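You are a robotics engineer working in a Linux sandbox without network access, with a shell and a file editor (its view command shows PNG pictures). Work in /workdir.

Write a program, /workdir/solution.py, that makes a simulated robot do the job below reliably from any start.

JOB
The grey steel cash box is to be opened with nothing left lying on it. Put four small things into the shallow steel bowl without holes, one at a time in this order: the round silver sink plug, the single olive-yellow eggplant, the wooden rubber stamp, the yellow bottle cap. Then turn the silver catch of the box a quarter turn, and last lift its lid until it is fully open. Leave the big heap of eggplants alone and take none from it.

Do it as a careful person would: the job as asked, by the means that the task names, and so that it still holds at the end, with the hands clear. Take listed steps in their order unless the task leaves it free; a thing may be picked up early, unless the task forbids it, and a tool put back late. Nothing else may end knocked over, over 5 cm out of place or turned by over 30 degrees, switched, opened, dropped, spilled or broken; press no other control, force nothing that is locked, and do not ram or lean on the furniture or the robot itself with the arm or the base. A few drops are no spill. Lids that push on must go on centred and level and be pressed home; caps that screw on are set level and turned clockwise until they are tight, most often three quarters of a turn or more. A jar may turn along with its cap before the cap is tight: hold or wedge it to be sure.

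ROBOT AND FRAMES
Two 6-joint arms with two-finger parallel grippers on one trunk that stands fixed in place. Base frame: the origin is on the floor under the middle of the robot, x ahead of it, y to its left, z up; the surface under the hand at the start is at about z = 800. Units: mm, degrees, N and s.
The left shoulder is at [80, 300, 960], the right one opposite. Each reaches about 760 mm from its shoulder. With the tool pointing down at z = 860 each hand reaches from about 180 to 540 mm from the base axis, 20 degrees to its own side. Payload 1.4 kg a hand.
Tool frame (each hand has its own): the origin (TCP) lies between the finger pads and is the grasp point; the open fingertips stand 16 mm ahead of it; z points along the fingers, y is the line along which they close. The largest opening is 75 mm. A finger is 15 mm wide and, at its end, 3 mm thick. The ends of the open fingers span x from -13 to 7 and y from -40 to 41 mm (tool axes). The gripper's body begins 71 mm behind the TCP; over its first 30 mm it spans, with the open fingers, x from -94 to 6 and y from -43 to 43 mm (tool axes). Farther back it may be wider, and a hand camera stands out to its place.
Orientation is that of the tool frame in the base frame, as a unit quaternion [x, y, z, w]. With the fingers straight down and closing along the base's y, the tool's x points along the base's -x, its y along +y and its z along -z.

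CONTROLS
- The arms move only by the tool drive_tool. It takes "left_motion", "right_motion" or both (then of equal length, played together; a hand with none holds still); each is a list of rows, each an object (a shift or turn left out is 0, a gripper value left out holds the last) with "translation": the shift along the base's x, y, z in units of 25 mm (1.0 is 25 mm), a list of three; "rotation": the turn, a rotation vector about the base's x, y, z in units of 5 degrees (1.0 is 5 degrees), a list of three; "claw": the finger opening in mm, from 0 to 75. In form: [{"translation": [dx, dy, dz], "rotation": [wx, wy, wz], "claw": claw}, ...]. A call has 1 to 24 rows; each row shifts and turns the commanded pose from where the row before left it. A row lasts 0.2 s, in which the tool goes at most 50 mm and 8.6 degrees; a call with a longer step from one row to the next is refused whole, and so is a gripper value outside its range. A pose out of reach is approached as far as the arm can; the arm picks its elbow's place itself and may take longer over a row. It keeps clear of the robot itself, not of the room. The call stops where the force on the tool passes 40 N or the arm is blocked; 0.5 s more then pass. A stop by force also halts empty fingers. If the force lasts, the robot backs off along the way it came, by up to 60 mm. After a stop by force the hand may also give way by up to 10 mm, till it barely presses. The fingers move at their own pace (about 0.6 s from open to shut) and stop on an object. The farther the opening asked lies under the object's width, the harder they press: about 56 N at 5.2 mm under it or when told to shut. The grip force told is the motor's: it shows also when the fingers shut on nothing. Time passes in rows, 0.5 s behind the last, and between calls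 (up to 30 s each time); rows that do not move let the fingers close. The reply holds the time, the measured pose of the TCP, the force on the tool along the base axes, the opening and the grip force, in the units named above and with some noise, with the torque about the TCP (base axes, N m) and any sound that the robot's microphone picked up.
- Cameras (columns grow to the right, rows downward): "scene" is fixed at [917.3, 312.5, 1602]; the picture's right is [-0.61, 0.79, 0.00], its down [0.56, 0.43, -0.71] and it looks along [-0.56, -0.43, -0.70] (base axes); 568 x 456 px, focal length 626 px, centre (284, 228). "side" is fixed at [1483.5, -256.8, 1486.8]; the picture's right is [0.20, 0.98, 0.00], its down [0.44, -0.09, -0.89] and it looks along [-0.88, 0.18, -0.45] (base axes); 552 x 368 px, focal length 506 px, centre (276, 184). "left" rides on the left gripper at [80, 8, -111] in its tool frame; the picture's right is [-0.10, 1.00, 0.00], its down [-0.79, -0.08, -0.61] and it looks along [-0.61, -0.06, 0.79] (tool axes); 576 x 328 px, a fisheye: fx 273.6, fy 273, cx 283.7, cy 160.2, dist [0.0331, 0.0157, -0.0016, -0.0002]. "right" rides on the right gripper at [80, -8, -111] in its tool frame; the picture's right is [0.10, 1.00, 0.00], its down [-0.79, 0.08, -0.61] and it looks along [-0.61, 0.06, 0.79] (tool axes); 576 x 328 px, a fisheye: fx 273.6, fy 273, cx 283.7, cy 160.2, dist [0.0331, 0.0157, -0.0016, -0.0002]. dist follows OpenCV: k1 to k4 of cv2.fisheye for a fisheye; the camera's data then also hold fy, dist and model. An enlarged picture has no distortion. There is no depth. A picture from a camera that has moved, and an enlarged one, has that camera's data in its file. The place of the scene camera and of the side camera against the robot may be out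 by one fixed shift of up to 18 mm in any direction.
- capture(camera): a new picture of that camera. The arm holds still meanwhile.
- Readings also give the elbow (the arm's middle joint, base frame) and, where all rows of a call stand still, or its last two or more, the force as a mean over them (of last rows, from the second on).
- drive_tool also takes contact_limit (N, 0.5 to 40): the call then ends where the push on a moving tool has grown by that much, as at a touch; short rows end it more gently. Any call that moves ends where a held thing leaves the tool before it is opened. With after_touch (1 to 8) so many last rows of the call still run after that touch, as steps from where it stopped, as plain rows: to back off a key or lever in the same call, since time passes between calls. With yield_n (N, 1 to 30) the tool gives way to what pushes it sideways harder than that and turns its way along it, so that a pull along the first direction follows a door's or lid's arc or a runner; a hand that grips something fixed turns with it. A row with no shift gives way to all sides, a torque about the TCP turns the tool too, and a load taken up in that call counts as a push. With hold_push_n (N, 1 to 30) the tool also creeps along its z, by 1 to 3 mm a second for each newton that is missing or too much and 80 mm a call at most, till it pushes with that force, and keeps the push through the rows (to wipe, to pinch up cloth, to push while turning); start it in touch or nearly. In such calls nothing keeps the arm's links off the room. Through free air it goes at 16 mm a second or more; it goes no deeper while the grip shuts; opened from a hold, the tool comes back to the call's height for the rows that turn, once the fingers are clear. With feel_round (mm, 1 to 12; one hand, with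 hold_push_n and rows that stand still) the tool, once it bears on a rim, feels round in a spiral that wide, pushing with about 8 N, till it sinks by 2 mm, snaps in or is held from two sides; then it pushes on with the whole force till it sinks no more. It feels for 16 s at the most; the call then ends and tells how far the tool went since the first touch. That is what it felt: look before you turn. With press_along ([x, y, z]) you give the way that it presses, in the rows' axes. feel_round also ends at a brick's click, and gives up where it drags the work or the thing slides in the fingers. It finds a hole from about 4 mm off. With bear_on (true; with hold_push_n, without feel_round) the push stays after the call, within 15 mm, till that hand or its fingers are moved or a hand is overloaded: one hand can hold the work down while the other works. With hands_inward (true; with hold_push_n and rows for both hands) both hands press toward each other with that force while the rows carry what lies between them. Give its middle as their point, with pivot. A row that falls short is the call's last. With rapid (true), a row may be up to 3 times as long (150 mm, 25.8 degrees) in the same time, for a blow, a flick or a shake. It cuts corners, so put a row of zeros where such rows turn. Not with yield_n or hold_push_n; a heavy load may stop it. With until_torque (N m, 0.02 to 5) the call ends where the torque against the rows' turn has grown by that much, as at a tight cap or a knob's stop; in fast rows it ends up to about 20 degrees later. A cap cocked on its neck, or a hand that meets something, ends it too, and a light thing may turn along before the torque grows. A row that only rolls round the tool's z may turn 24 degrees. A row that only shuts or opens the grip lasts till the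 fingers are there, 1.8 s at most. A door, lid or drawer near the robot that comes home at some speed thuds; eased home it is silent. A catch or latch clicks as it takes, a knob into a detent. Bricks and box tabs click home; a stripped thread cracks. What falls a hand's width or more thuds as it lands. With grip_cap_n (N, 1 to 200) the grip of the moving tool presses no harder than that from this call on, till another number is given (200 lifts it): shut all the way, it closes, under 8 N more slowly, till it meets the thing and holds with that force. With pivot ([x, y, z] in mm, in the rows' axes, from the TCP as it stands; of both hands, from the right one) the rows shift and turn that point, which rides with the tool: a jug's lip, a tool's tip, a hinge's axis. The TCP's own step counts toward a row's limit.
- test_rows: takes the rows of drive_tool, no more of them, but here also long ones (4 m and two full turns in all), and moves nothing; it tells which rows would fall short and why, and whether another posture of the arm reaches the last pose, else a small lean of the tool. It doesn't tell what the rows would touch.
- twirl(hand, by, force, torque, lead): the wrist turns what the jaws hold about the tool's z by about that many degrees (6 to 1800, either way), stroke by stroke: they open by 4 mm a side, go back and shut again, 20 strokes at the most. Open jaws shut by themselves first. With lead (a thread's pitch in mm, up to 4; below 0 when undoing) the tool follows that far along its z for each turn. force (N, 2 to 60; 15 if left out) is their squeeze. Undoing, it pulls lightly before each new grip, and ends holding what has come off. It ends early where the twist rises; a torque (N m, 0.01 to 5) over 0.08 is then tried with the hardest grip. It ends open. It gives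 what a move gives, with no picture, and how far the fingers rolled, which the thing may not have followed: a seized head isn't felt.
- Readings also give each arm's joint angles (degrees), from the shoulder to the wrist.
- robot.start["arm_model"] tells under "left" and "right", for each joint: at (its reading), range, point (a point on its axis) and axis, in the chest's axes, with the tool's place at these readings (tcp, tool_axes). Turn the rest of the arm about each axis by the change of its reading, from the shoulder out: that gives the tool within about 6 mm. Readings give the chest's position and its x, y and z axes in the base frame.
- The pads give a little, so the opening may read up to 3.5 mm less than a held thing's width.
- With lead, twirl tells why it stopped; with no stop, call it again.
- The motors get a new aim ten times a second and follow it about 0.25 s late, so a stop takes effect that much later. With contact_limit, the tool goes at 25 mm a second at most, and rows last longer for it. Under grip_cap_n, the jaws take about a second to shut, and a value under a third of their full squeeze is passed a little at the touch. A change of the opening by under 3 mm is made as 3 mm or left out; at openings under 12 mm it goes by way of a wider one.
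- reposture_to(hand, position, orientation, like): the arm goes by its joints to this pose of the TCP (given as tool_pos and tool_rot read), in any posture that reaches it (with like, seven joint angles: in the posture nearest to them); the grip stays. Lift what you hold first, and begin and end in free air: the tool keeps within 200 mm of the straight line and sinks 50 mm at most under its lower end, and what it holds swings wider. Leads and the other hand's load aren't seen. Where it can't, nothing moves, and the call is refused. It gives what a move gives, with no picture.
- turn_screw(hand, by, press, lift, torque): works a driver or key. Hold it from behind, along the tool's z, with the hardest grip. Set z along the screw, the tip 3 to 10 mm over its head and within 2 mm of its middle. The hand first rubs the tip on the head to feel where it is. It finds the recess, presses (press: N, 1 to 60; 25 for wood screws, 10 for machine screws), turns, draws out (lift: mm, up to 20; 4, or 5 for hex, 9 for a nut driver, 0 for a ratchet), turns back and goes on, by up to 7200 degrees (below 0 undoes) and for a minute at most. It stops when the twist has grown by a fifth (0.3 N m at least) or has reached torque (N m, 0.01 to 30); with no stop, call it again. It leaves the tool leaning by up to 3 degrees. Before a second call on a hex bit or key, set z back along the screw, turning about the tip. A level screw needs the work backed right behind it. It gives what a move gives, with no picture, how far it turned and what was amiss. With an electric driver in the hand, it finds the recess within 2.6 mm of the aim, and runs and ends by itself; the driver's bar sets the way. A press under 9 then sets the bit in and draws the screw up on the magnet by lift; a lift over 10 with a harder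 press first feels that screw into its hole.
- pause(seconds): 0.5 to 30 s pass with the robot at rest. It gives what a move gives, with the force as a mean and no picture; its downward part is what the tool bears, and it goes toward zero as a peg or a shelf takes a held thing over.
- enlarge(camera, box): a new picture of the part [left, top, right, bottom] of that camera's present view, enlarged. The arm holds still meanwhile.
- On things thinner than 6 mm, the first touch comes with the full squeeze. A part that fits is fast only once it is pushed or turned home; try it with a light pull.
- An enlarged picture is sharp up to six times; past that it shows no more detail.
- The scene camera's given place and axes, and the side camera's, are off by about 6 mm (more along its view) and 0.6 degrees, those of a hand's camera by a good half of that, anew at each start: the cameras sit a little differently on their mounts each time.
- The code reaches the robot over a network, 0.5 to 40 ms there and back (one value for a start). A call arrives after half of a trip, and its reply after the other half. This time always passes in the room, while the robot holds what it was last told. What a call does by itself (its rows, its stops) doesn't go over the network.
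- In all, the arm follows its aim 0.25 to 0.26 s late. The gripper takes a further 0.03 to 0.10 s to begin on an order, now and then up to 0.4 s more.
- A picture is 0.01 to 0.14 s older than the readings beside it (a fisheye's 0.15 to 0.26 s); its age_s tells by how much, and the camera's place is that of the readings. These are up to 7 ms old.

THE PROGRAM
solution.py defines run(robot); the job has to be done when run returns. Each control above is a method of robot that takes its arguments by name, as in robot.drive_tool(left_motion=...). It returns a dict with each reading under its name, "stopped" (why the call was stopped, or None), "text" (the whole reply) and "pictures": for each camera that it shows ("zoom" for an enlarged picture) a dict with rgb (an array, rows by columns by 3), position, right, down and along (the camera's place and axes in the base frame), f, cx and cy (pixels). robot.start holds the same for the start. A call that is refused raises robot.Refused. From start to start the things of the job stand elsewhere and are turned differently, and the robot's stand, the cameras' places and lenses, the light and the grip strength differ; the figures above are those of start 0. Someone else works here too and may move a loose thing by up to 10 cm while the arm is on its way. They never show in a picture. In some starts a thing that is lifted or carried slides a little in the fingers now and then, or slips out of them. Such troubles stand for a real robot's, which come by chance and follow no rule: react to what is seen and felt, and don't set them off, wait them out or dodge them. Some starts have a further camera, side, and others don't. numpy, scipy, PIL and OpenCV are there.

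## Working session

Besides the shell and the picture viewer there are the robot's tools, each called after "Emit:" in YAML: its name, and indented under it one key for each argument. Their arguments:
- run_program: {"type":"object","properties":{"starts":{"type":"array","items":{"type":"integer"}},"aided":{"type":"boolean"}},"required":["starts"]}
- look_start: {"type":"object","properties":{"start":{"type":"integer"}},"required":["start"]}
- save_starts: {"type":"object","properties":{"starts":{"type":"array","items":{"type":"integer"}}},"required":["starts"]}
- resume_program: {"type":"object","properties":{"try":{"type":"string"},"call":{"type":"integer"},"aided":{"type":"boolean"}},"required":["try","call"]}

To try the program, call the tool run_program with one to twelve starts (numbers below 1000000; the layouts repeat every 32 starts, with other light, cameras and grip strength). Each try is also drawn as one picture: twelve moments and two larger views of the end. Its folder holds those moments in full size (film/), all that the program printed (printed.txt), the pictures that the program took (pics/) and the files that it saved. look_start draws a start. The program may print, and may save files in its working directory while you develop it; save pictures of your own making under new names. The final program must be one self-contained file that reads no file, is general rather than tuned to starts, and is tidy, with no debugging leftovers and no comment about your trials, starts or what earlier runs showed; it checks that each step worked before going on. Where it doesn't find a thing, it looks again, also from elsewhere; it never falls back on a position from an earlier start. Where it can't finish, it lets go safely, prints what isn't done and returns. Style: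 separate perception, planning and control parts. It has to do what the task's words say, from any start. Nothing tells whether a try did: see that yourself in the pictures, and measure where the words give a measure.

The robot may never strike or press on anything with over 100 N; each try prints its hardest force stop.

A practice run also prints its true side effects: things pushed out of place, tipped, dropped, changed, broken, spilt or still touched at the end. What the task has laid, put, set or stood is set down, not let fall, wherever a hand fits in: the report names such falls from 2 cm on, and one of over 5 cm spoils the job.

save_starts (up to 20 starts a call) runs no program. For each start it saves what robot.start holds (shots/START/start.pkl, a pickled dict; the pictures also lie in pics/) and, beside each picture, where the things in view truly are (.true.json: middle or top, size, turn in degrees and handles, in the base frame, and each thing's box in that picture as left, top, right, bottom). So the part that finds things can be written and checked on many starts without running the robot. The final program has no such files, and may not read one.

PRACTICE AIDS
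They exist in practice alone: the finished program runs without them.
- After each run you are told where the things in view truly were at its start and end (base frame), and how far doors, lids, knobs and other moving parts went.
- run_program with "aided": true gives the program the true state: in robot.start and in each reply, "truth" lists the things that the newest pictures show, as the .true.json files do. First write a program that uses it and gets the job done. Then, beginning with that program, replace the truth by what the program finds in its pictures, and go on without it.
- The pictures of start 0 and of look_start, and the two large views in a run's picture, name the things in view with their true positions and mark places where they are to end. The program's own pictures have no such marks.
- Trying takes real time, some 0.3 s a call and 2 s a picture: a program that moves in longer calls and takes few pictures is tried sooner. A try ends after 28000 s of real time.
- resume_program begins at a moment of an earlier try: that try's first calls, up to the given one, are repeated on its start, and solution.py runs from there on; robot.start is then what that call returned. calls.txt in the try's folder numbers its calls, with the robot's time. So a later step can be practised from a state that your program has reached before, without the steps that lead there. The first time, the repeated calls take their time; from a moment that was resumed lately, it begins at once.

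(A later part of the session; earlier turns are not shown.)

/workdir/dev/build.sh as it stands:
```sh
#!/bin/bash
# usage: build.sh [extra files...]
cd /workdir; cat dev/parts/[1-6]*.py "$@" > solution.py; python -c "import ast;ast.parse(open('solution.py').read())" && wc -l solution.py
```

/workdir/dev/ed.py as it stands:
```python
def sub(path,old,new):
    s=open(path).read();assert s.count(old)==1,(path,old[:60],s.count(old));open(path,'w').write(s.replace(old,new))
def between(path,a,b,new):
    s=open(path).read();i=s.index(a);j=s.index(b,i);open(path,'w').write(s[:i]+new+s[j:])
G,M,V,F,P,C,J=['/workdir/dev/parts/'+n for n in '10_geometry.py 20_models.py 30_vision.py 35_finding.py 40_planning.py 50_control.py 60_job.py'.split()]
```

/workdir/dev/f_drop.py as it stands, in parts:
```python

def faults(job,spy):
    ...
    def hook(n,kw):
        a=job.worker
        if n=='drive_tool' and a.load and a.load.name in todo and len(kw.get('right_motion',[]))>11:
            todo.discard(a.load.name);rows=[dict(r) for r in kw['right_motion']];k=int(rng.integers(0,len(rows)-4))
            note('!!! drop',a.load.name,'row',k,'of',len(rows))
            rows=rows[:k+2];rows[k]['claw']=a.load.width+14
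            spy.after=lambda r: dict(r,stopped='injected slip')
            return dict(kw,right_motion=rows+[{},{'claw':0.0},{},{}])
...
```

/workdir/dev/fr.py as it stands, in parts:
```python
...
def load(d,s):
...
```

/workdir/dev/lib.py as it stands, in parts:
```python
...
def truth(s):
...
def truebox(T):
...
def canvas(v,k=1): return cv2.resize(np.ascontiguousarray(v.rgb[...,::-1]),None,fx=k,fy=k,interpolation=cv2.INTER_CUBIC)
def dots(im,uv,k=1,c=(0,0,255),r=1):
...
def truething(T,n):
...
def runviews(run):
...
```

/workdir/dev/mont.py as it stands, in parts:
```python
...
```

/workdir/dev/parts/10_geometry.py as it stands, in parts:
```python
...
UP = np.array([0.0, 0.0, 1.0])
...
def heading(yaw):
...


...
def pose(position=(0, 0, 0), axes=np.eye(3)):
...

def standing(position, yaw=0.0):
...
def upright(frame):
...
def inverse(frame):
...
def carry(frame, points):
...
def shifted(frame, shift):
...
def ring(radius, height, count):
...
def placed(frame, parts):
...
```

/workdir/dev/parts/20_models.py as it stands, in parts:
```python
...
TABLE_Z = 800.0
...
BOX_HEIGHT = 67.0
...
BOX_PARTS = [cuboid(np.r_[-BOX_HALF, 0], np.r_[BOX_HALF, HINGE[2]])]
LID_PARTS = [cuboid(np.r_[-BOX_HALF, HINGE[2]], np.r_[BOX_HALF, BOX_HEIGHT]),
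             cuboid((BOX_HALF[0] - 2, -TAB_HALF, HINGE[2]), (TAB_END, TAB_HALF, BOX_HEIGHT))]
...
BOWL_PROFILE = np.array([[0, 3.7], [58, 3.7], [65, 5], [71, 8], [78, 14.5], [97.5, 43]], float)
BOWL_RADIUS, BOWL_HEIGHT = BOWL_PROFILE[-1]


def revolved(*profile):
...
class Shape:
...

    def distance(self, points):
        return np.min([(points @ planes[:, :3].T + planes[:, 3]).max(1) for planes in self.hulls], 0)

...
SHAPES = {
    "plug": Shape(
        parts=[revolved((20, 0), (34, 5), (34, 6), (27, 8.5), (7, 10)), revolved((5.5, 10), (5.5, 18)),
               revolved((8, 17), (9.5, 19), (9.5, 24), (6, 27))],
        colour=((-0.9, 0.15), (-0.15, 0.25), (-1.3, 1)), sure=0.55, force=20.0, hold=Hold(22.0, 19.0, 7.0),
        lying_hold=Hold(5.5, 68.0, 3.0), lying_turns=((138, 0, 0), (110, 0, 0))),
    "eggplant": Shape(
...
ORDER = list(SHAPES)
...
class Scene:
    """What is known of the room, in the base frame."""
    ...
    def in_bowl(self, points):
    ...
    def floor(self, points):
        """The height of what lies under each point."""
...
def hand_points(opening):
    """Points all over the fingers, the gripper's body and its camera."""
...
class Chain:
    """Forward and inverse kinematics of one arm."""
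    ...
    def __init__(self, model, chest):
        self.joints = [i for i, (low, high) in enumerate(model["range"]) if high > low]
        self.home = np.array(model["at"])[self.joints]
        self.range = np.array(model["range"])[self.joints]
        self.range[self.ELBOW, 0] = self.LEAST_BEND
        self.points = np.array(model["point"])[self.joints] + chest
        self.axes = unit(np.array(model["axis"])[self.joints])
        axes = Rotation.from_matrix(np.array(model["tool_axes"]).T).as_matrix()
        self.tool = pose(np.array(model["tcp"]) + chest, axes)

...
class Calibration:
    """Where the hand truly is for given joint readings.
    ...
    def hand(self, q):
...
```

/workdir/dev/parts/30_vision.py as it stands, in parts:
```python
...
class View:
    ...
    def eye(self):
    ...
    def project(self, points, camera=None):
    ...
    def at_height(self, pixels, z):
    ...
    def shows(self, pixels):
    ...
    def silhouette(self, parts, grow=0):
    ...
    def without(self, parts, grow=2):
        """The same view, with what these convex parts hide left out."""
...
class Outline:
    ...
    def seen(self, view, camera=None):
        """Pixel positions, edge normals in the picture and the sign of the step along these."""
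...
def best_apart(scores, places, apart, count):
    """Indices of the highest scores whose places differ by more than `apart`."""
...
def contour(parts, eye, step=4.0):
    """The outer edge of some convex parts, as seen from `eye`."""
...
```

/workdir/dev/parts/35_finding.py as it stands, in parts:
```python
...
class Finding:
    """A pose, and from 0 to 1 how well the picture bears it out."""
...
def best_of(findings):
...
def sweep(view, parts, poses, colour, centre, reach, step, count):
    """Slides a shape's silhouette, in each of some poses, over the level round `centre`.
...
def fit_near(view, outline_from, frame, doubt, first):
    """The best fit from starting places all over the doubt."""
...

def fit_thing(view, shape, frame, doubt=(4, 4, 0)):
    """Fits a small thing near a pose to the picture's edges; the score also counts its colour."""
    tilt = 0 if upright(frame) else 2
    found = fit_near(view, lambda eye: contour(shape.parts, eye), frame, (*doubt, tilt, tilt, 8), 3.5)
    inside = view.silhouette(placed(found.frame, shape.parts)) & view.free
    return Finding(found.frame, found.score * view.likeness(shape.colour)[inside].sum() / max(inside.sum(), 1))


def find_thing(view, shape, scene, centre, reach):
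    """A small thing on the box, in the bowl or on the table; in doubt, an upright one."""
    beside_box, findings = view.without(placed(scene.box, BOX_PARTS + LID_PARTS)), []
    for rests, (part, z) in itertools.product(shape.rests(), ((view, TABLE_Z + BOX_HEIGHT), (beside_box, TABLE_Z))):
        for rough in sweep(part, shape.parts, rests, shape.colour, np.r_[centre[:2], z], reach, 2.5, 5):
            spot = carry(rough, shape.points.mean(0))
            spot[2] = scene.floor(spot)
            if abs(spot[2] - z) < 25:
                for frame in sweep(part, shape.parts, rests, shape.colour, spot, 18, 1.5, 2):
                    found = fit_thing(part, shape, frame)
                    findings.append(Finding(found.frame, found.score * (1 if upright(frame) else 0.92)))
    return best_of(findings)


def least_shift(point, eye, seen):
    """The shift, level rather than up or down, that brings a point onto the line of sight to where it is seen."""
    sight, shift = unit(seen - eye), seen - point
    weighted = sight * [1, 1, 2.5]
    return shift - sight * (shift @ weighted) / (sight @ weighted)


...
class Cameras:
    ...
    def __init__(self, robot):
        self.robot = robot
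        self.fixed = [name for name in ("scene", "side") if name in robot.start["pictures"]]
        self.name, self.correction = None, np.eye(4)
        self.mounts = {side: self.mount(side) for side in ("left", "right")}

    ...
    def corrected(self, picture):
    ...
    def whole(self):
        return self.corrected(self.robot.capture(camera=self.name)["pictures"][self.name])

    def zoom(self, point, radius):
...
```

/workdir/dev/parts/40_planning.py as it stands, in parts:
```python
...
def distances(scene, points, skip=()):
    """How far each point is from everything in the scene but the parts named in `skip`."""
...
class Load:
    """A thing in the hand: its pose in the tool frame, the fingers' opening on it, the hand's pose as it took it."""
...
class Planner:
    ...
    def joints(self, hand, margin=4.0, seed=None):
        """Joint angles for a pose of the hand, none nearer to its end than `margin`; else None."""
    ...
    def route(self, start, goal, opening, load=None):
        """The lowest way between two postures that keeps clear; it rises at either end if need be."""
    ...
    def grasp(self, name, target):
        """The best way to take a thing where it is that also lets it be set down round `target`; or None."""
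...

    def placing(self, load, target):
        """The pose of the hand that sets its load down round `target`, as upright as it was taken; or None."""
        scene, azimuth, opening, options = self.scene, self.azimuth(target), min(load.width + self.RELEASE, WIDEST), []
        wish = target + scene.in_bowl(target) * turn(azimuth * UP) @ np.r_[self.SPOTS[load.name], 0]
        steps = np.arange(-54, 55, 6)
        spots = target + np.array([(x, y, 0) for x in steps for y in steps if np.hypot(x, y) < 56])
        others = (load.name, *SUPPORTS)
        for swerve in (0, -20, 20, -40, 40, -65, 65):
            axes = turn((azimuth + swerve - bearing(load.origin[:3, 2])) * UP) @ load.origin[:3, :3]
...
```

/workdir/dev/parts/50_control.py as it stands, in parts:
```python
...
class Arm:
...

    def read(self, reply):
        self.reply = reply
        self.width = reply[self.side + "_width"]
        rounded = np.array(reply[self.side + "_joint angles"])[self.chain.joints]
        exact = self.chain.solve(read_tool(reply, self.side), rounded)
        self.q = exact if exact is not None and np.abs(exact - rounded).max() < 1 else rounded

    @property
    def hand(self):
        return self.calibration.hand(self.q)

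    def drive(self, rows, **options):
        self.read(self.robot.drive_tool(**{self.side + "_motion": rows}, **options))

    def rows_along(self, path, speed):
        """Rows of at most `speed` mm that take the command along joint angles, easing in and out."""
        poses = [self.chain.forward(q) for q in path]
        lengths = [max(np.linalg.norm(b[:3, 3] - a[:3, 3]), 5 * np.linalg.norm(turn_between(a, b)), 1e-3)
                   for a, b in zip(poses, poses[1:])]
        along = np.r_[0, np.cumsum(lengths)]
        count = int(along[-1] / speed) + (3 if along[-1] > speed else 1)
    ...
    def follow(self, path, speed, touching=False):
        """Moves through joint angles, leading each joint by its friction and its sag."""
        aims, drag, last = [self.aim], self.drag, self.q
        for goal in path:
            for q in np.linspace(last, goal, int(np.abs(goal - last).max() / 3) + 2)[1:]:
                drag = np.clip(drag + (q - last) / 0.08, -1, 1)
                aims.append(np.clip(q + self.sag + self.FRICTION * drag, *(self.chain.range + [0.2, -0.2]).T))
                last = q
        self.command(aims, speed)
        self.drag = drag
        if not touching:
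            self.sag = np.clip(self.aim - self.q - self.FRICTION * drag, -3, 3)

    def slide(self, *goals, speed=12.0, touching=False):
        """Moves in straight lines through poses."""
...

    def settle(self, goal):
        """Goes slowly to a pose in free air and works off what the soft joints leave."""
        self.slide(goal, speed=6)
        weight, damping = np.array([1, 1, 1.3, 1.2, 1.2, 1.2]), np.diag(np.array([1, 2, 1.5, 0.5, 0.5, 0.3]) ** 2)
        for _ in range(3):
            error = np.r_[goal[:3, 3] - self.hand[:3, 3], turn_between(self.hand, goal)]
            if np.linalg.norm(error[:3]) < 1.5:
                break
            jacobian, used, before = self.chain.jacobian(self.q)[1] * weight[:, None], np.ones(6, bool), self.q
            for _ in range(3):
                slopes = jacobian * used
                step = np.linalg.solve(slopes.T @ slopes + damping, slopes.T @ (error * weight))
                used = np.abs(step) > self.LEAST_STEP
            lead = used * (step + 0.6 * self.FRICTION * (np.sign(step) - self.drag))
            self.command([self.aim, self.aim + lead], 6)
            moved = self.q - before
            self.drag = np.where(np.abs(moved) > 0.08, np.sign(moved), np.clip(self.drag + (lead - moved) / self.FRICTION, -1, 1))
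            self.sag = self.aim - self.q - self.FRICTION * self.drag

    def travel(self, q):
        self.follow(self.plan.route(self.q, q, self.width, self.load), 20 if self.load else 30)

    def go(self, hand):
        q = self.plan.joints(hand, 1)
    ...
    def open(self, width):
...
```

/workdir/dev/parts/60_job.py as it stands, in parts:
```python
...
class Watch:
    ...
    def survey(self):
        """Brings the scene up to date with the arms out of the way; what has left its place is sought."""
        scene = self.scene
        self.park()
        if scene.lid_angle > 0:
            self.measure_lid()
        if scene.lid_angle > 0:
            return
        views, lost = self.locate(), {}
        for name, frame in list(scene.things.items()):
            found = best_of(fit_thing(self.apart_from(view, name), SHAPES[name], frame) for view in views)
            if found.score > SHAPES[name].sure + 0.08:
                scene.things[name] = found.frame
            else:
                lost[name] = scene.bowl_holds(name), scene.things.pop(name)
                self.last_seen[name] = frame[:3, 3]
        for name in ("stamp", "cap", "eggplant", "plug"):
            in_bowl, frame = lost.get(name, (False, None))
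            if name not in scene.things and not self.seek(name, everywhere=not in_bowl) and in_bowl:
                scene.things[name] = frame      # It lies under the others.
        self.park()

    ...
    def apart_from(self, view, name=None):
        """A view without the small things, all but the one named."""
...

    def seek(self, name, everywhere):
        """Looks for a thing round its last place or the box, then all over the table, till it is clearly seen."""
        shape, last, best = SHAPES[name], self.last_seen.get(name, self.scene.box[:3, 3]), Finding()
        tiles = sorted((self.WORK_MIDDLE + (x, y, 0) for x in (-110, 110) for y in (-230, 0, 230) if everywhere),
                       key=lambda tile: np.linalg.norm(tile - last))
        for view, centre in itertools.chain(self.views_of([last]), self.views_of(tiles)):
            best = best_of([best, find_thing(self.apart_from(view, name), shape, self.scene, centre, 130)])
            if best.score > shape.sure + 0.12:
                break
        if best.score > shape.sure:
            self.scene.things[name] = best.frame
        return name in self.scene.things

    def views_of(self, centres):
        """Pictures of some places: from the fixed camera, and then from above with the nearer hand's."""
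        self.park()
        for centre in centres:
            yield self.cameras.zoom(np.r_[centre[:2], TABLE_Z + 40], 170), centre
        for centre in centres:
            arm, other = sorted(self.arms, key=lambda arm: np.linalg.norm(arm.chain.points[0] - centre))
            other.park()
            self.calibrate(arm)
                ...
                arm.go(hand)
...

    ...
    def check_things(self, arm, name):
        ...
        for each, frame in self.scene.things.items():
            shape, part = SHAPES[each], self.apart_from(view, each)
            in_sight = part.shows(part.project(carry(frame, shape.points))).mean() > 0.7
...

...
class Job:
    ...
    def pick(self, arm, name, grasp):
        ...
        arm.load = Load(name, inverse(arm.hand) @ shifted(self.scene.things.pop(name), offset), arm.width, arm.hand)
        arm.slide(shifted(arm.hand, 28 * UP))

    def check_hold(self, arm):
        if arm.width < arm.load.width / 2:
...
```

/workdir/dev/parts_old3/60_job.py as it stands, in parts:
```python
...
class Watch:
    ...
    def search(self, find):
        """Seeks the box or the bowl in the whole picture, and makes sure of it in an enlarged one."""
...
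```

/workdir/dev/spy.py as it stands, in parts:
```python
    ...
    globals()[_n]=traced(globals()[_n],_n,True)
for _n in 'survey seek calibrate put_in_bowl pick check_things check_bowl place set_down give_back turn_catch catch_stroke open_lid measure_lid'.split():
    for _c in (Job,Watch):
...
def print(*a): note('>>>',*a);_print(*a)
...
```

```bash
cd /workdir; cat > /tmp/e.py <<'E'
exec(open('/workdir/dev/ed.py').read())
sub(M,'lying_turns=((138, 0, 0), (110, 0, 0))','lying_turns=((138, 0, 0), (110, 0, 0), (20, 0, 0))')
between(F,'def find_thing(','def least_shift','''def find_thing(view, shape, scene, centre, reach, possible):
    """A small thing on the box, in the bowl or on the table, in a pose that is `possible`; in doubt, upright."""
    beside_box, findings = view.without(placed(scene.box, BOX_PARTS + LID_PARTS)), []
    for rests, (part, z) in itertools.product(shape.rests(), ((view, TABLE_Z + BOX_HEIGHT), (beside_box, TABLE_Z))):
        for rough in sweep(part, shape.parts, rests, shape.colour, np.r_[centre[:2], z], reach, 2.5, 6):
            spot = carry(rough, shape.points.mean(0))
            spot[2] = scene.floor(spot)
            if abs(spot[2] - z) < 25 and possible(rough):
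                for frame in sweep(part, shape.parts, rests, shape.colour, spot, 18, 1.5, 2):
                    found = fit_thing(part, shape, frame)
                    findings.append(Finding(found.frame, found.score * (1 if frame[2, 2] > 0.99 else 0.9)))
    return best_of(found for found in findings if possible(found.frame))


''')
sub(F,'''        self.name, self.correction = None, np.eye(4)
''','''        self.name, self.correction, self.first = None, np.eye(4), {}
''')
sub(F,'''        return self.corrected(self.robot.capture(camera=self.name)["pictures"][self.name])
''','''        view = self.corrected(self.robot.capture(camera=self.name)["pictures"][self.name])
        self.first.setdefault(self.name, view.smooth)
        return view

    def changes(self):
        """The whole picture, masked to what has changed since the first one."""
        view = self.whole()
        view.free = cv2.GaussianBlur(np.abs(view.smooth - self.first[self.name]).max(2), (0, 0), 1.5) > 14
        return view
''')
sub(J,'''not self.seek(name, everywhere=not in_bowl) and in_bowl''','''not self.seek(name, in_bowl) and in_bowl''')
between(J,'    def seek(self','    def views_of','''    def seek(self, name, in_bowl):
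        """Looks for a thing round its last place, then wherever else it may have got to, till it is clearly seen."""
        scene, shape, best = self.scene, SHAPES[name], Finding()
        last = self.last_seen.get(name, scene.box[:3, 3])
        changes = self.cameras.changes() if name in self.last_seen else None

        def possible(frame):
            return changes is None or self.suspect(changes, carry(frame, shape.points), not in_bowl).mean() > 0.3

        places = [] if in_bowl or changes is None else self.places_to_seek(changes, last)
        for view, centre in itertools.chain(self.views_of([last]), self.views_of(places)):
            best = best_of([best, find_thing(self.apart_from(view, name), shape, scene, centre, 130, possible)])
            if best.score > shape.sure + 0.12:
                break
        if best.score > 0.8 * shape.sure:
            scene.things[name] = best.frame
        return name in scene.things

    def suspect(self, changes, points, or_hidden):
        """Where the fixed camera's picture has changed; if asked, also on the box and behind it or the bowl."""
        pixels, cover = changes.project(points), copy.copy(changes)
        cover.free = changes.silhouette([*placed(self.scene.box, BOX_PARTS + LID_PARTS),
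                                         revolved(*BOWL_PROFILE[1:]) + self.scene.bowl])
        return changes.shows(pixels) | or_hidden & cover.shows(pixels) & ~self.scene.in_bowl(points)

    def places_to_seek(self, changes, last):
        points = self.WORK_MIDDLE + np.array([(x, y, 0) for x in range(-200, 201, 12) for y in range(-400, 421, 12)])
        points[:, 2] = self.scene.floor(points) + 10
        points = points[self.suspect(changes, points, True)]
        return points[best_apart(-np.linalg.norm(points - last, axis=1), points[:, :2], 110, 9)]

''')
# arm
sub(M,'''        self.range[self.ELBOW, 0] = self.LEAST_BEND
''','''        self.stops = self.range + [1.5, -1.5]
        self.range[self.ELBOW, 0] = self.LEAST_BEND
''')
sub(C,'*(self.chain.range + [0.2, -0.2]).T))','*self.chain.stops.T))')
between(C,'    def settle(self','        weight, damping','''    def settle(self, goal):
        """Goes slowly to a pose and works off what the soft joints leave; it doesn't push on what is in its way."""
        sag = self.sag
        self.slide(goal, speed=6)
''')
sub(C,'''            self.sag = self.aim - self.q - self.FRICTION * self.drag

''','''            self.sag = self.aim - self.q - self.FRICTION * self.drag
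            if np.linalg.norm(goal[:3, 3] - self.hand[:3, 3]) > max(5, 0.7 * np.linalg.norm(error[:3])):
                self.sag = sag
                return self.follow([self.q], 6, touching=True)

''')
sub(P,'''    def placing(self, load''','''    def lift(self, hand, load):
        """The pose a little above, and a little to a side if the load has more room to rise there."""
        points = np.vstack([self.hand_points(load.width), load.points])

        def room(goal):
            rising = np.vstack([carry(shifted(goal, height * UP), points) for height in (-8, 8, 24)])
            return min(distances(self.scene, rising).min(), 6) if self.joints(goal, 2) is not None else -np.inf

        return max((shifted(hand, shift) for shift in (28 * UP, *ring(14, 28, 8))), key=room)

    def placing(self, load''')
sub(J,'''        arm.slide(shifted(arm.hand, 28 * UP))

''','''        arm.slide(arm.plan.lift(arm.hand, arm.load))

''')
E
python /tmp/e.py; cat > /tmp/a.py <<'E'
exec(open('/workdir/dev/lib.py').read())
import re
num=lambda s:np.array([float(x) for x in s.split()])
from multiprocessing import Pool
cv2.setNumThreads(1)
def scene_of(L):
    m=re.search(r'f(?:ind|ace)_box v1 .* => \[([^]]*)\] yaw (\S+)',L);b=re.search(r'(?:find|fit)_bowl v3 .* => \[([^]]*)\]',L)
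    return Scene(box=standing([*num(m[1])[:2],800],float(m[2])),bowl=np.r_[num(b[1])[:2],800])
def one(a):
    run,i=a;L=open(f'runs/{run}/log.txt').read();sc=scene_of(L);vs=runviews(run);S=SHAPES['plug'];out=[];t=time.time()
    if i is None: i=int(re.search(r'find_thing v(\d+) plug',L)[1])
    for turns in ((),((20,0,0),),((138,0,0),(110,0,0))):
        sh=copy.copy(S);sh.lying_turns=turns
        f=find_thing(vs[i],sh,sc,sc.box[:3,3],130,lambda f:(f[2,2]>.99)==(not turns));out.append(f'{f.score:.2f}'+(f'{np.round(carry(f.frame,[0,0,13.5]))}' if '206' in run and f.score else ''))
    return f'{run[9:]}: '+' '.join(out)
if __name__=='__main__':
  with Pool(2) as p:
    print(*p.map(one,[('017_start206',i) for i in (15,16,17,18,40,41)]),sep='\n')
    print(*p.map(one,[(r,None) for r in sorted(os.listdir('runs')) if r[:3] in('014','016') and r!='016_start133']),sep=' | ')
E
python /tmp/a.py
```

```text
206: 0.48[526.  13. 881.] 0.65[523.  25. 887.] 0.51[528.  -9. 896.]
206: 0.54[531.  31. 881.] 0.72[524.  24. 887.] 0.60[609.  13. 817.]
206: 0.54[522.  16. 880.] 0.63[526.  21. 887.] 0.50[619.  94. 884.]
206: 0.51[525.  12. 880.] 0.66[523.  25. 887.] 0.54[529.  -9. 896.]
206: 0.50[525.  13. 881.] 0.69[523.  24. 887.] 0.52[528.  -9. 896.]
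206: 0.51[524.  13. 880.] 0.67[523.  25. 887.] 0.54[529.  -9. 896.]multiprocessing.pool.RemoteTraceback: 
"""
Traceback (most recent call last):
  File "/tmp/a.py", line 10, in one
    run,i=a;L=open(f'runs/{run}/log.txt').read();sc=scene_of(L);vs=runviews(run);S=SHAPES['plug'];out=[];t=time.time()
                                                    ~~~~~~~~^^^
  File "/tmp/a.py", line 8, in scene_of
    return Scene(box=standing([*num(m[1])[:2],800],float(m[2])),bowl=np.r_[num(b[1])[:2],800])
                                                                               ~^^^
TypeError: 'NoneType' object is not subscriptable
"""

The above exception was the direct cause of the following exception:

Traceback (most recent call last):
  File "/tmp/a.py", line 19, in <module>
    print(*p.map(one,[(r,None) for r in sorted(os.listdir('runs')) if r[:3] in('014','016') and r!='016_start133']),sep=' | ')
           ~~~~~^^^^^^^^^^^^^^^^^^^^^^^^^^^^^^^^^^^^^^^^^^^^^^^^^^^^^^^^^^^^^^^^^^^^^^^^^^^^^^^^^^^^^^^^^^^^^^^^^^^
TypeError: 'NoneType' object is not subscriptable
```

```bash
cd /workdir; sed -i 's/_bowl v3 /_bowl v\\d+ /; /017_start206/d' /tmp/a.py; time python /tmp/a.py
```

```text
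100: 0.86 0.55 0.65 | 102: 0.88 0.51 0.69 | 104: 0.82 0.45 0.50 | 106: 0.80 0.49 0.62 | 108: 0.83 0.51 0.62 | 110: 0.78 0.55 0.48 | 112: 0.84 0.36 0.40 | 114: 0.73 0.45 0.55 | 116: 0.84 0.48 0.45 | 118: 0.81 0.46 0.64 | 120: 0.88 0.53 0.52 | 122: 0.89 0.53 0.57 | 131: 0.87 0.49 0.59 | 135: 0.85 0.45 0.40 | 137: 0.74 0.51 0.56 | 139: 0.92 0.54 0.66 | 141: 0.83 0.50 0.56 | 143: 0.86 0.45 0.39 | 145: 0.67 0.43 0.36 | 147: 0.74 0.46 0.39 | 149: 0.79 0.40 0.45 | 151: 0.82 0.47 0.41 | 153: 0.56 0.26 0.34
real	1m25.374s
user	2m38.993s
sys	0m4.642s
```

```bash
cd /workdir; grep -n "find_thing\|find_box\|find_bowl" runs/016_start153/log.txt | head -12 | cut -c1-130; cat > /tmp/b.py <<'E'
exec(open('/tmp/a.py').read().split("def one")[0])
L=open('runs/016_start153/log.txt').read();sc=scene_of(L);vs=runviews('016_start153');S=SHAPES['plug']
m=re.search(r'find_thing v(\d+) plug .* => \[([^]]*)\]',L);v=vs[int(m[1])];fr=pose(num(m[2]))
for yaw in (0,8):
    f=fit_near(v,lambda eye: contour(S.parts,eye),fr,(4,4,0,0,0,yaw),3.5);print(yaw,f.score,f.frame[:3,3])
f=find_thing(v,S,sc,sc.box[:3,3],130,lambda f:f[2,2]>.99);print(f.score,f.frame[:3,3])
im=canvas(v,2);dots(im,v.project(contour(placed(f.frame,S.parts),v.eye).points),2);cv2.imwrite('/tmp/o.png',im)
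E
python /tmp/b.py
```

```text
2:    find_box v0 [480. -50. 800.] 340.00 => [438.   94.3 807.9] yaw -120.0 up 1.00 s 0.83
3:    find_box v1 [438.   94.3 807.9] 30 => [437.8  94.8 807.7] yaw -120.0 up 1.00 s 0.82
4:    find_bowl v2 [480. -50. 800.] 340.00 => [ 551.4 -161.2  800.3] yaw 0.0 up 1.00 s 0.94
5:    find_bowl v3 [ 551.4 -161.2  800.3] 30 => [ 551.7 -159.9  800.3] yaw 0.0 up 1.00 s 0.88
7:    find_thing v6 stamp . [437.8  94.8 800. ] 130 => [503.2 116.9 867. ] yaw 59.8 up 1.00 s 0.73
10:    find_thing v7 cap . [437.8  94.8 800. ] 130 => [390.  111.2 867. ] yaw -0.0 up 1.00 s 0.89
13:    find_thing v8 eggplant . [437.8  94.8 800. ] 130 => [434.2 163.8 867. ] yaw 0.0 up 1.00 s 0.78
16:    find_thing v9 plug . [437.8  94.8 800. ] 130 => [445.5  47.5 867. ] yaw 0.0 up 1.00 s 0.85
0 0.6829510894761426 [445.5  47.5 867. ]
8 0.7009077308201191 [445.5  47.5 867. ]
0.5640437416076833 [445.5  47.5 867. ]
```

```bash
cd /workdir; cat > /tmp/e.py <<'E'
exec(open('/workdir/dev/ed.py').read())
sub(M,'''    def distance(self, points):''','''    @property
    def clear(self):
        """The score from which there is no need to look further."""
        return self.sure + 0.12

    def distance(self, points):''')
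sub(J,'best.score > shape.sure + 0.12','best.score > shape.clear')
between(F,'def find_thing(','def least_shift','''def find_thing(view, shape, scene, centre, reach, possible):
    """A small thing on the box, in the bowl or on the table, in a pose that is `possible`; in doubt, upright."""
    def findings(rests, part, z):
        for rough in sweep(part, shape.parts, rests, shape.colour, np.r_[centre[:2], z], reach, 2.5, 6):
            spot = carry(rough, shape.points.mean(0))
            spot[2] = scene.floor(spot)
            if abs(spot[2] - z) < 25 and possible(rough):
                for frame in filter(possible, sweep(part, shape.parts, rests, shape.colour, spot, 18, 1.5, 2)):
                    found = fit_thing(part, shape, frame)
                    yield Finding(found.frame, found.score * (1 if frame[2, 2] > 0.99 else 0.9))

    beside_box, best = view.without(placed(scene.box, BOX_PARTS + LID_PARTS)), Finding()
    for rests in shape.rests():
        if best.score < shape.clear:
            best = best_of([best, *findings(rests, view, TABLE_Z + BOX_HEIGHT), *findings(rests, beside_box, TABLE_Z)])
    return best


''')
sub(M,'((138, 0, 0), (110, 0, 0), (20, 0, 0))','((20, 0, 0), (138, 0, 0), (110, 0, 0))')
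sub('/workdir/dev/f_drop.py','rng.integers(0,len(rows)-4)','rng.integers(0,min(len(rows)-4,19))')
sub('/workdir/dev/spy.py',"'survey seek ","'survey seek places_to_seek ")
E
python /tmp/e.py; dev/build.sh dev/spy.py dev/f_drop.py
```

```text
1839 solution.py
```

Emit:
run_program:
  starts: [201,202,203,205,206,207]
  aided: true

```text
start 201: the program ran to its end; ended at 724 s after 334 calls; force stops 0; side effects: stamp was dropped, not set down; rubber stamp was let fall 11 cm into its place; picture: runs/018_start201/film.png
truly, at the start (base frame, mm): plug middle [397.0, 32.0, 880.0], turned -90.0 degrees; scale bowl middle [486.0, -210.0, 822.0], turned -18.0 degrees; eggplant middle [387.0, 146.0, 894.0], turned -121.0 degrees; rubber stamp middle [455.0, 102.0, 906.0], turned -120.0 degrees; lid middle [342.0, 96.0, 873.0], turned -90.0 degrees; cash box catch middle [407.0, -18.0, 873.0], turned to 0.0 degrees (shut 0.0, open 90.0); cash box lid middle [389.0, 78.0, 865.0], turned to -0.0 degrees (shut 0.0, open 100.0); cash box middle [387.0, 74.0, 834.0], turned -120.0 degrees; weathered board middle [748.0, -427.0, 808.0], turned -95.0 degrees; clear bag middle [808.0, 239.0, 854.0], its own corners [[663.0, 260.0, 856.0], [692.0, 152.0, 857.0], [951.0, 218.0, 854.0], [922.0, 323.0, 838.0]], 99% lying open; clear bag middle [810.0, 200.0, 860.0], its own corners [[705.0, 292.0, 854.0], [668.0, 194.0, 858.0], [919.0, 111.0, 864.0], [948.0, 217.0, 861.0]], 95% lying open; dotted cloth middle [531.0, -702.0, 837.0], its own corners [[396.0, -572.0, 801.0], [411.0, -817.0, 801.0], [658.0, -837.0, 801.0], [658.0, -560.0, 801.0]], 55% lying open; cardboard box middle [816.0, 203.0, 868.0], turned -90.0 degrees; welded bag block middle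 [825.0, 185.0, 842.0], turned -88.0 degrees
truly, at the end (base frame, mm): plug middle [476.0, -185.0, 817.0], turned -109.0 degrees; scale bowl middle [488.0, -210.0, 822.0], turned -18.0 degrees; eggplant middle [481.0, -273.0, 828.0], turned 176.0 degrees; rubber stamp middle [520.0, -231.0, 827.0], turned -87.0 degrees; lid middle [446.0, -233.0, 810.0], turned -120.0 degrees; cash box catch middle [398.0, -19.0, 873.0], turned to 90.0 degrees (shut 0.0, open 90.0); cash box lid middle [438.0, 160.0, 940.0], turned to 100.0 degrees (shut 0.0, open 100.0); dotted cloth middle [531.0, -702.0, 837.0], its own corners [[396.0, -572.0, 801.0], [411.0, -817.0, 801.0], [658.0, -837.0, 801.0], [658.0, -560.0, 801.0]], 55% lying open
truly, parts that move: cash box catch turns from 0 (shut) to 90 (open) degrees: 0 at the start, 0 to 90 on the way, 90 at the end; cash box lid turns from 0 (shut) to 100 (open) degrees: -0 at the start, -0 to 100 on the way, 100 at the end
Trouble: the right arm stopped short: injected slip.
Trouble: the right arm stopped short: injected slip.
The job is done.

start 202: the program ran to its end; ended at 662 s after 414 calls; force stops 0; side effects: none; picture: runs/018_start202/film.png
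truly, at the start (base frame, mm): plug middle [447.0, 32.0, 880.0], turned -90.0 degrees; scale bowl middle [571.0, -189.0, 822.0], turned 173.0 degrees; eggplant middle [437.0, 146.0, 894.0], turned -121.0 degrees; rubber stamp middle [505.0, 102.0, 906.0], turned -120.0 degrees; lid middle [392.0, 96.0, 873.0], turned -90.0 degrees; cash box catch middle [457.0, -18.0, 873.0], turned to 0.0 degrees (shut 0.0, open 90.0); cash box lid middle [439.0, 78.0, 865.0], turned to -0.0 degrees (shut 0.0, open 100.0); cash box middle [437.0, 74.0, 834.0], turned -120.0 degrees; weathered board middle [798.0, -427.0, 808.0], turned -95.0 degrees; dotted cloth middle [581.0, -702.0, 837.0], its own corners [[446.0, -572.0, 801.0], [461.0, -817.0, 801.0], [708.0, -837.0, 801.0], [708.0, -560.0, 801.0]], 55% lying open
truly, at the end (base frame, mm): plug middle [560.0, -165.0, 817.0], turned -104.0 degrees; scale bowl middle [572.0, -190.0, 822.0], turned 173.0 degrees; eggplant middle [605.0, -91.0, 813.0], turned -74.0 degrees; rubber stamp middle [505.0, 102.0, 906.0], turned -120.0 degrees; lid middle [392.0, 96.0, 873.0], turned -90.0 degrees; cash box catch middle [457.0, -18.0, 873.0], turned to 0.0 degrees (shut 0.0, open 90.0); cash box lid middle [439.0, 78.0, 865.0], turned to -0.0 degrees (shut 0.0, open 100.0); dotted cloth middle [581.0, -702.0, 837.0], its own corners [[446.0, -572.0, 801.0], [461.0, -817.0, 801.0], [708.0, -837.0, 801.0], [708.0, -560.0, 801.0]], 55% lying open
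truly, parts that move: cash box catch turns from 0 (shut) to 90 (open) degrees: 0 at the start, 0 to 0 on the way, 0 at the end; cash box lid turns from 0 (shut) to 100 (open) degrees: -0 at the start, -0 to -0 on the way, -0 at the end
Trouble: the right arm stopped short: injected slip.
Trouble: no hand has a way to take the eggplant.
Trouble: no hand has a way to take the eggplant.
Trouble: the eggplant is not to be seen.
Trouble: the eggplant is not to be seen.
Trouble: the eggplant is not to be seen.
Trouble: the eggplant is not to be seen.
Not done: put the eggplant in the bowl; put the stamp in the bowl; put the cap in the bowl; turn the catch; open the lid.

start 203: the program ran to its end; ended at 450 s after 226 calls; force stops 0; side effects: none; picture: runs/018_start203/film.png
truly, at the start (base frame, mm): plug middle [447.0, 32.0, 880.0], turned -90.0 degrees; scale bowl middle [507.0, -193.0, 822.0], turned -109.0 degrees; eggplant middle [437.0, 146.0, 894.0], turned -121.0 degrees; rubber stamp middle [505.0, 102.0, 906.0], turned -120.0 degrees; lid middle [392.0, 96.0, 873.0], turned -90.0 degrees; cash box catch middle [457.0, -18.0, 873.0], turned to 0.0 degrees (shut 0.0, open 90.0); cash box lid middle [439.0, 78.0, 865.0], turned to -0.0 degrees (shut 0.0, open 100.0); cash box middle [437.0, 74.0, 834.0], turned -120.0 degrees; weathered board middle [798.0, -427.0, 808.0], turned -95.0 degrees; dotted cloth middle [581.0, -702.0, 837.0], its own corners [[446.0, -572.0, 801.0], [461.0, -817.0, 801.0], [708.0, -837.0, 801.0], [708.0, -560.0, 801.0]], 55% lying open
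truly, at the end (base frame, mm): plug middle [490.0, -172.0, 817.0], turned 91.0 degrees; scale bowl middle [506.0, -194.0, 822.0], turned -109.0 degrees; eggplant middle [546.0, -179.0, 831.0], turned -157.0 degrees; rubber stamp middle [511.0, -226.0, 843.0], turned -148.0 degrees; lid middle [459.0, -224.0, 814.0], turned 139.0 degrees; cash box catch middle [447.0, -21.0, 873.0], turned to 90.0 degrees (shut 0.0, open 90.0); cash box lid middle [487.0, 159.0, 940.0], turned to 100.0 degrees (shut 0.0, open 100.0); dotted cloth middle [581.0, -702.0, 837.0], its own corners [[446.0, -572.0, 801.0], [461.0, -817.0, 801.0], [708.0, -837.0, 801.0], [708.0, -560.0, 801.0]], 55% lying open
truly, parts that move: cash box catch turns from 0 (shut) to 90 (open) degrees: 0 at the start, 0 to 90 on the way, 90 at the end; cash box lid turns from 0 (shut) to 100 (open) degrees: -0 at the start, -0 to 100 on the way, 100 at the end
Trouble: the right arm stopped short: injected slip.
Trouble: the right arm stopped short: injected slip.
The job is done.

start 205: the program ran to its end; ended at 547 s after 249 calls; force stops 0; side effects: sink drain plug was dropped, not set down; plug was let fall 10 cm into its place; picture: runs/018_start205/film.png
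truly, at the start (base frame, mm): plug middle [447.0, 32.0, 880.0], turned -90.0 degrees; scale bowl middle [517.0, -204.0, 822.0], turned 31.0 degrees; eggplant middle [437.0, 146.0, 894.0], turned -121.0 degrees; rubber stamp middle [505.0, 102.0, 906.0], turned -120.0 degrees; lid middle [392.0, 96.0, 873.0], turned -90.0 degrees; cash box catch middle [457.0, -18.0, 873.0], turned to 0.0 degrees (shut 0.0, open 90.0); cash box lid middle [439.0, 78.0, 865.0], turned to -0.0 degrees (shut 0.0, open 100.0); cash box middle [437.0, 74.0, 834.0], turned -120.0 degrees; weathered board middle [798.0, -427.0, 808.0], turned -95.0 degrees; dotted cloth middle [581.0, -702.0, 837.0], its own corners [[446.0, -572.0, 801.0], [461.0, -817.0, 801.0], [708.0, -837.0, 801.0], [708.0, -560.0, 801.0]], 55% lying open
truly, at the end (base frame, mm): plug middle [506.0, -179.0, 817.0], turned -103.0 degrees; scale bowl middle [517.0, -204.0, 822.0], turned 31.0 degrees; eggplant middle [563.0, -189.0, 831.0], turned -161.0 degrees; rubber stamp middle [530.0, -236.0, 821.0], turned -71.0 degrees; lid middle [464.0, -215.0, 814.0], turned -128.0 degrees; cash box catch middle [446.0, -20.0, 873.0], turned to 90.0 degrees (shut 0.0, open 90.0); cash box lid middle [487.0, 159.0, 940.0], turned to 100.0 degrees (shut 0.0, open 100.0); dotted cloth middle [581.0, -702.0, 837.0], its own corners [[446.0, -572.0, 801.0], [461.0, -817.0, 801.0], [708.0, -837.0, 801.0], [708.0, -560.0, 801.0]], 55% lying open
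truly, parts that move: cash box catch turns from 0 (shut) to 90 (open) degrees: 0 at the start, 0 to 90 on the way, 90 at the end; cash box lid turns from 0 (shut) to 100 (open) degrees: -0 at the start, -0 to 100 on the way, 100 at the end
Trouble: the right arm stopped short: injected slip.
Trouble: the right arm stopped short: injected slip.
The job is done.

start 206: the program ran to its end; ended at 484 s after 246 calls; force stops 0; side effects: none; picture: runs/018_start206/film.png
truly, at the start (base frame, mm): plug middle [497.0, 32.0, 880.0], turned -90.0 degrees; scale bowl middle [625.0, -213.0, 822.0], turned 179.0 degrees; eggplant middle [487.0, 146.0, 894.0], turned -121.0 degrees; rubber stamp middle [555.0, 102.0, 906.0], turned -120.0 degrees; lid middle [442.0, 96.0, 873.0], turned -90.0 degrees; cash box catch middle [507.0, -18.0, 873.0], turned to 0.0 degrees (shut 0.0, open 90.0); cash box lid middle [489.0, 78.0, 865.0], turned to -0.0 degrees (shut 0.0, open 100.0); cash box middle [487.0, 74.0, 834.0], turned -120.0 degrees
truly, at the end (base frame, mm): plug middle [608.0, -192.0, 817.0], turned -122.0 degrees; scale bowl middle [624.0, -214.0, 822.0], turned 179.0 degrees; eggplant middle [681.0, -230.0, 822.0], turned -166.0 degrees; rubber stamp middle [637.0, -246.0, 843.0], turned -150.0 degrees; lid middle [583.0, -250.0, 814.0], turned -127.0 degrees; cash box catch middle [497.0, -21.0, 873.0], turned to 90.0 degrees (shut 0.0, open 90.0); cash box lid middle [537.0, 159.0, 940.0], turned to 100.0 degrees (shut 0.0, open 100.0); dotted cloth middle [631.0, -702.0, 837.0], its own corners [[496.0, -572.0, 801.0], [511.0, -817.0, 801.0], [758.0, -837.0, 801.0], [758.0, -560.0, 801.0]], 55% lying open
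truly, parts that move: cash box catch turns from 0 (shut) to 90 (open) degrees: 0 at the start, 0 to 90 on the way, 90 at the end; cash box lid turns from 0 (shut) to 100 (open) degrees: -0 at the start, -0 to 100 on the way, 100 at the end
Trouble: the right arm stopped short: injected slip.
Trouble: the right arm stopped short: injected slip.
The job is done.

start 207: the program ran to its end; ended at 795 s after 462 calls; force stops 0; side effects: none; picture: runs/018_start207/film.png
truly, at the start (base frame, mm): plug middle [447.0, -18.0, 880.0], turned -90.0 degrees; scale bowl middle [502.0, -257.0, 822.0], turned 0.0 degrees; eggplant middle [437.0, 96.0, 894.0], turned -121.0 degrees; rubber stamp middle [505.0, 52.0, 906.0], turned -120.0 degrees; lid middle [392.0, 46.0, 873.0], turned -90.0 degrees; cash box catch middle [457.0, -68.0, 873.0], turned to 0.0 degrees (shut 0.0, open 90.0); cash box lid middle [439.0, 28.0, 865.0], turned to -0.0 degrees (shut 0.0, open 100.0); cash box middle [437.0, 24.0, 834.0], turned -120.0 degrees; weathered board middle [798.0, -477.0, 808.0], turned -95.0 degrees
truly, at the end (base frame, mm): plug middle [491.0, -228.0, 817.0], turned -107.0 degrees; scale bowl middle [502.0, -258.0, 822.0], turned 0.0 degrees; eggplant middle [620.0, 589.0, 811.0], turned 44.0 degrees; rubber stamp middle [505.0, 52.0, 906.0], turned -120.0 degrees; lid middle [392.0, 46.0, 873.0], turned -90.0 degrees; cash box catch middle [457.0, -68.0, 873.0], turned to 0.0 degrees (shut 0.0, open 90.0); cash box lid middle [439.0, 28.0, 865.0], turned to -0.0 degrees (shut 0.0, open 100.0); dotted cloth middle [581.0, -752.0, 837.0], its own corners [[446.0, -622.0, 801.0], [461.0, -867.0, 801.0], [708.0, -887.0, 801.0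], [708.0, -610.0, 801.0]], 55% lying open
truly, parts that move: cash box catch turns from 0 (shut) to 90 (open) degrees: 0 at the start, 0 to 0 on the way, 0 at the end; cash box lid turns from 0 (shut) to 100 (open) degrees: -0 at the start, -0 to -0 on the way, -0 at the end
Trouble: the right arm stopped short: injected slip.
Trouble: the eggplant is not to be seen.
Trouble: the eggplant is not to be seen.
Trouble: the eggplant is not to be seen.
Trouble: the eggplant is not to be seen.
Trouble: the eggplant is not to be seen.
Trouble: the eggplant is not to be seen.
Not done: put the eggplant in the bowl; put the stamp in the bowl; put the cap in the bowl; turn the catch; open the lid.
```

```bash
cd /workdir; f(){ grep -v "sight_box\|settle\|open \|fit_box\|calibrate\|cpu\|fit_bowl" runs/$1/log.txt | sed -n "/!!!/,\$p" | cut -c1-150 | sed 's/  */ /g' | head -$2; }; f 018_start202 48
```

```text
!!! drop eggplant row 13 of 24
 [truth] eggplant [434. 146. 916.] -> [605. -91. 813.] tilt 102
 [stopped] 56 injected slip
 [sound] 56 heard: thud
>>> Trouble: the right arm stopped short: injected slip.
[57 t105] give_back right
[60 t109] survey
 fit_thing v17 stamp [499.7 106.9 867. ] => [499.6 106.4 867. ] yaw 61.8 up 1.00 s 0.68
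 fit_thing v17 cap [386.8 99.6 867. ] => [386.9 99.6 867. ] yaw -0.1 up 1.00 s 0.82
 fit_thing v18 plug [ 554.4 -160.5 801.6] => [ 555.5 -161.3 801.6] yaw -7.9 up 1.00 s 0.86
[64 t116] seek eggplant False
[65 t116] places_to_seek v19 [543. 7.8 989.5]
 <= places_to_seek [[ 508. 18. 877. ]
 [ 484. 138. 877. ]
 [ 616. -102. 852.6]
 [ 364. 42. 877. ]
 [ 496. -102. 810. ]
 [ 364. 162. 810. ]
 [ 472. -222. 810. ]
 [ 604. -246. 817.2]]
 find_thing v20 eggplant . [543. 7.8 989.5] 130 . => [592.1 -79.6 800. ] yaw -1.8 up 1.00 s 0.28
 find_thing v23 eggplant . [543. 7.8 989.5] 130 . => [591.7 -80.9 800. ] yaw -3.0 up 1.00 s 0.57
 <= seek True
[77 t138] put_in_bowl eggplant
[78 t140] grasp eggplant [ 568. -186.6 800. ]
[78 t140] grasp eggplant [435.2 84. 800. ]
[78 t140] grasp eggplant [435.2 84. 800. ]
>>> Trouble: no hand has a way to take the eggplant.
[78 t140] survey
 fit_thing v24 stamp [499.6 106.4 867. ] => [499.7 106.9 867. ] yaw 60.6 up 1.00 s 0.68
 fit_thing v24 cap [386.9 99.6 867. ] => [386.9 99.6 867. ] yaw -0.0 up 1.00 s 0.82
 fit_thing v25 plug [ 556.3 -162.8 801.6] => [ 555.4 -161.4 801.6] yaw -7.5 up 1.00 s 0.83
 fit_thing v25 eggplant [591.7 -80.9 800. ] => [592.1 -79.6 800. ] yaw -3.3 up 1.00 s 0.27
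[80 t140] seek eggplant False
[81 t140] places_to_seek v26 [591.7 -80.9 800. ]
 <= places_to_seek [[ 592. -78. 810. ]
 [ 592. -198. 813.7]
 [ 472. -138. 810. ]
 [ 532. 42. 810. ]
 [ 412. 18. 877. ]
 [ 508. 162. 810. ]
 [ 388. 138. 877. ]]
 find_thing v27 eggplant . [591.7 -80.9 800. ] 130 . => [592. -79.6 800. ] yaw -1.5 up 1.00 s 0.27
 find_thing v28 eggplant . [591.7 -80.9 800. ] 130 . => [590.4 -79.1 800. ] yaw -0.6 up 1.00 s 0.19
 find_thing v29 eggplant . [591.7 -80.9 800. ] 130 . => [ 558.8 -144.9 803.7] yaw -0.2 up 1.00 s 0.00
 find_thing v30 eggplant . [592. -78. 810.] 130 . => [591.9 -79.9 800. ] yaw -0.5 up 1.00 s 0.27
 find_thing v31 eggplant . [ 592. -198. 813.7] 130 . => [592. -79.7 800. ] yaw -1.6 up 1.00 s 0.29
 find_thing v32 eggplant . [ 472. -138. 810.] 130 . => [592. -79.7 800. ] yaw -1.7 up 1.00 s 0.27
```

```bash
cd /workdir; cat > /tmp/a.py <<'E'
exec(open('/workdir/dev/lib.py').read())
from multiprocessing import Pool
S=pickle.load(open('shots/0/start.pkl','rb'))
def one(a):
    bowl,name,d=a;out=''
    for ang in range(0,360,30):
        sc=Scene(box=standing([435,84,800],-120),bowl=np.array(bowl,float));sc.things[name]=pose(sc.bowl+d*heading(ang))
        c='.'
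        for side,t,k in (('right',sc.bowl,'R'),('left',sc.box[:3,3],'l'),('right',sc.box[:3,3],'r')):
            pl=Planner(Calibration(Chain(S['arm_model'][side],np.array(S['chest position']))),sc)
            if pl.grasp(name,t): c=k;break
        out+=c
    return f'{bowl} {name} {d} {out}'
if __name__=='__main__':
  with Pool(2) as p: print(*p.map(one,[(b,n,d) for b in ((568,-187,800),(470,-215,800)) for n,d in (('eggplant',102),('eggplant',120),('plug',112),('cap',100))]),sep='\n')
E
time python /tmp/a.py
```

```text
(568, -187, 800) eggplant 102 ...RRRRRRRRR
(568, -187, 800) eggplant 120 ....RRRRRR..
(568, -187, 800) plug 112 .....RRRR...
(568, -187, 800) cap 100 ...RRRRRRRR.
(470, -215, 800) eggplant 102 RRRRRRRRRRRR
(470, -215, 800) eggplant 120 RRRRRRRRRRRR
(470, -215, 800) plug 112 RRRRlRRR.RRR
(470, -215, 800) cap 100 ..RRRRRRRRRR
real	0m49.432s
user	1m37.109s
sys	0m0.055s
```

```bash
cd /workdir; cat > /tmp/e.py <<'E'
exec(open('/workdir/dev/ed.py').read())
sub(M,'''BOWL_RADIUS, BOWL_HEIGHT = BOWL_PROFILE[-1]
''','''BOWL_RADIUS, BOWL_HEIGHT = BOWL_PROFILE[-1]
BOWL_PART = np.vstack([ring(radius, height, 36) for radius, height in BOWL_PROFILE[1:]])
''')
sub(J,'''        cover.free = changes.silhouette([*placed(self.scene.box, BOX_PARTS + LID_PARTS),
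                                         revolved(*BOWL_PROFILE[1:]) + self.scene.bowl])
''','''        cover.free = changes.silhouette([*placed(self.scene.box, BOX_PARTS + LID_PARTS), BOWL_PART + self.scene.bowl])
''')
sub(F,'''def fit_thing(view, shape, frame, doubt=(4, 4, 0)):
    """Fits a small thing near a pose to the picture's edges; the score also counts its colour."""
    tilt = 0 if upright(frame) else 2
''','''def fit_thing(view, shape, scene, frame, doubt=(4, 4, 0)):
    """Fits a small thing near a pose to the picture's edges; the score also counts its colour."""
    if not scene.in_bowl(frame[:3, 3]) and frame[2, 3] < TABLE_Z + BOWL_HEIGHT and scene.in_bowl(
            view.at_height(view.project(frame[:3, 3]), TABLE_Z + BOWL_HEIGHT)):
        view = view.without([BOWL_PART + scene.bowl])
    tilt = 0 if upright(frame) else 2
''') if False else None
sub(F,'''                    found = fit_thing(part, shape, frame)
''','''                    found = fit_thing(unhidden(part, scene, frame), shape, frame)
''')
sub(F,'''def find_thing(''','''def unhidden(view, scene, frame):
    """The view without the box and the bowl, where these stand between the camera and a thing on the table."""
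    foot = frame[:3, 3]
    if scene.floor(foot) > TABLE_Z:
        return view
    return view.without([part for part in (*placed(scene.box, BOX_PARTS + LID_PARTS), BOWL_PART + scene.bowl)
                         if (part.mean(0) - foot)[:2] @ (view.eye - foot)[:2] > 0])


def find_thing(''')
sub(J,'''            found = best_of(fit_thing(self.apart_from(view, name), SHAPES[name], frame) for view in views)
''','''            found = best_of(fit_thing(self.apart_from(unhidden(view, scene, frame), name), SHAPES[name], frame)
                            for view in views)
''')
sub(J,'''SHAPES[each], self.apart_from(view, each)''','''SHAPES[each], self.apart_from(unhidden(view, self.scene, frame), each)''')
E
python /tmp/e.py; cat > dev/tp2.py <<'E'
exec(open('/workdir/dev/lib.py').read())
from multiprocessing import Pool
S=pickle.load(open('shots/0/start.pkl','rb'))
def one(a):
    s,ang=a;T=truth(s)
    sc=Scene(box=truebox(T),bowl=np.r_[T['scale bowl']['centre'][:2],800]+95*heading(ang),things={n:truething(T,n) for n in ORDER})
    if distances(sc,BOWL_PART+sc.bowl,skip=('table','bowl')).min()<8: return '----'
    pl=Planner(Calibration(Chain(S['arm_model']['right'],np.array(S['chest position']))),sc);out=''
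    for n in ORDER:
        g=pl.grasp(n,sc.bowl)
        if not g: out+='X';sc.things.pop(n);continue
        fr=sc.things.pop(n);load=Load(n,inverse(g.hand)@fr,SHAPES[n].hold.width,g.hand);goal=pl.placing(load,sc.bowl)
        try:
            up=pl.lift(g.hand,load);pl.route(pl.joints(up,1),pl.joints(shifted(goal,45*UP),1),load.width,load);out+='.' if np.linalg.norm((up-g.hand)[:2,3])<1 else 's'
        except Trouble: out+='R'
        sc.things[n]=goal@load.frame
    return out
if __name__=='__main__':
  with Pool(2) as p:
    for s in (0,1,2,3,5,9,14,15,28):
        T=truth(s);print(s,T['cash box']['centre'][:2],T['scale bowl']['centre'][:2],*p.map(one,[(s,a) for a in range(0,360,60)]),flush=True)
E
time python dev/tp2.py
```

```text
0 [437.0, 74.0] [503.0, -208.0] .... .... ---- .... .... ....
1 [487.0, 24.0] [575.0, -255.0] .... .... ---- .... .... ....
2 [487.0, 74.0] [565.0, -188.0] .... ---- ---- .... .... ....
3 [487.0, 24.0] [520.0, -232.0] .... ---- ---- .... .... ....
5 [487.0, 74.0] [589.0, -222.0] .... .... ---- .... .... ....
9 [387.0, 74.0] [486.0, -210.0] .... .... ---- .... .... ....
14 [487.0, 74.0] [625.0, -213.0] .... .... ---- .... .... ....
15 [437.0, 24.0] [502.0, -257.0] .... .... ---- .... .... ....
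28 [437.0, 24.0] [472.0, -258.0] .... ---- .... .... .... ....
real	3m14.378s
user	5m46.170s
sys	0m0.110s
```

```bash
cd /workdir; dev/build.sh dev/spy.py
```

```text
1835 solution.py
```

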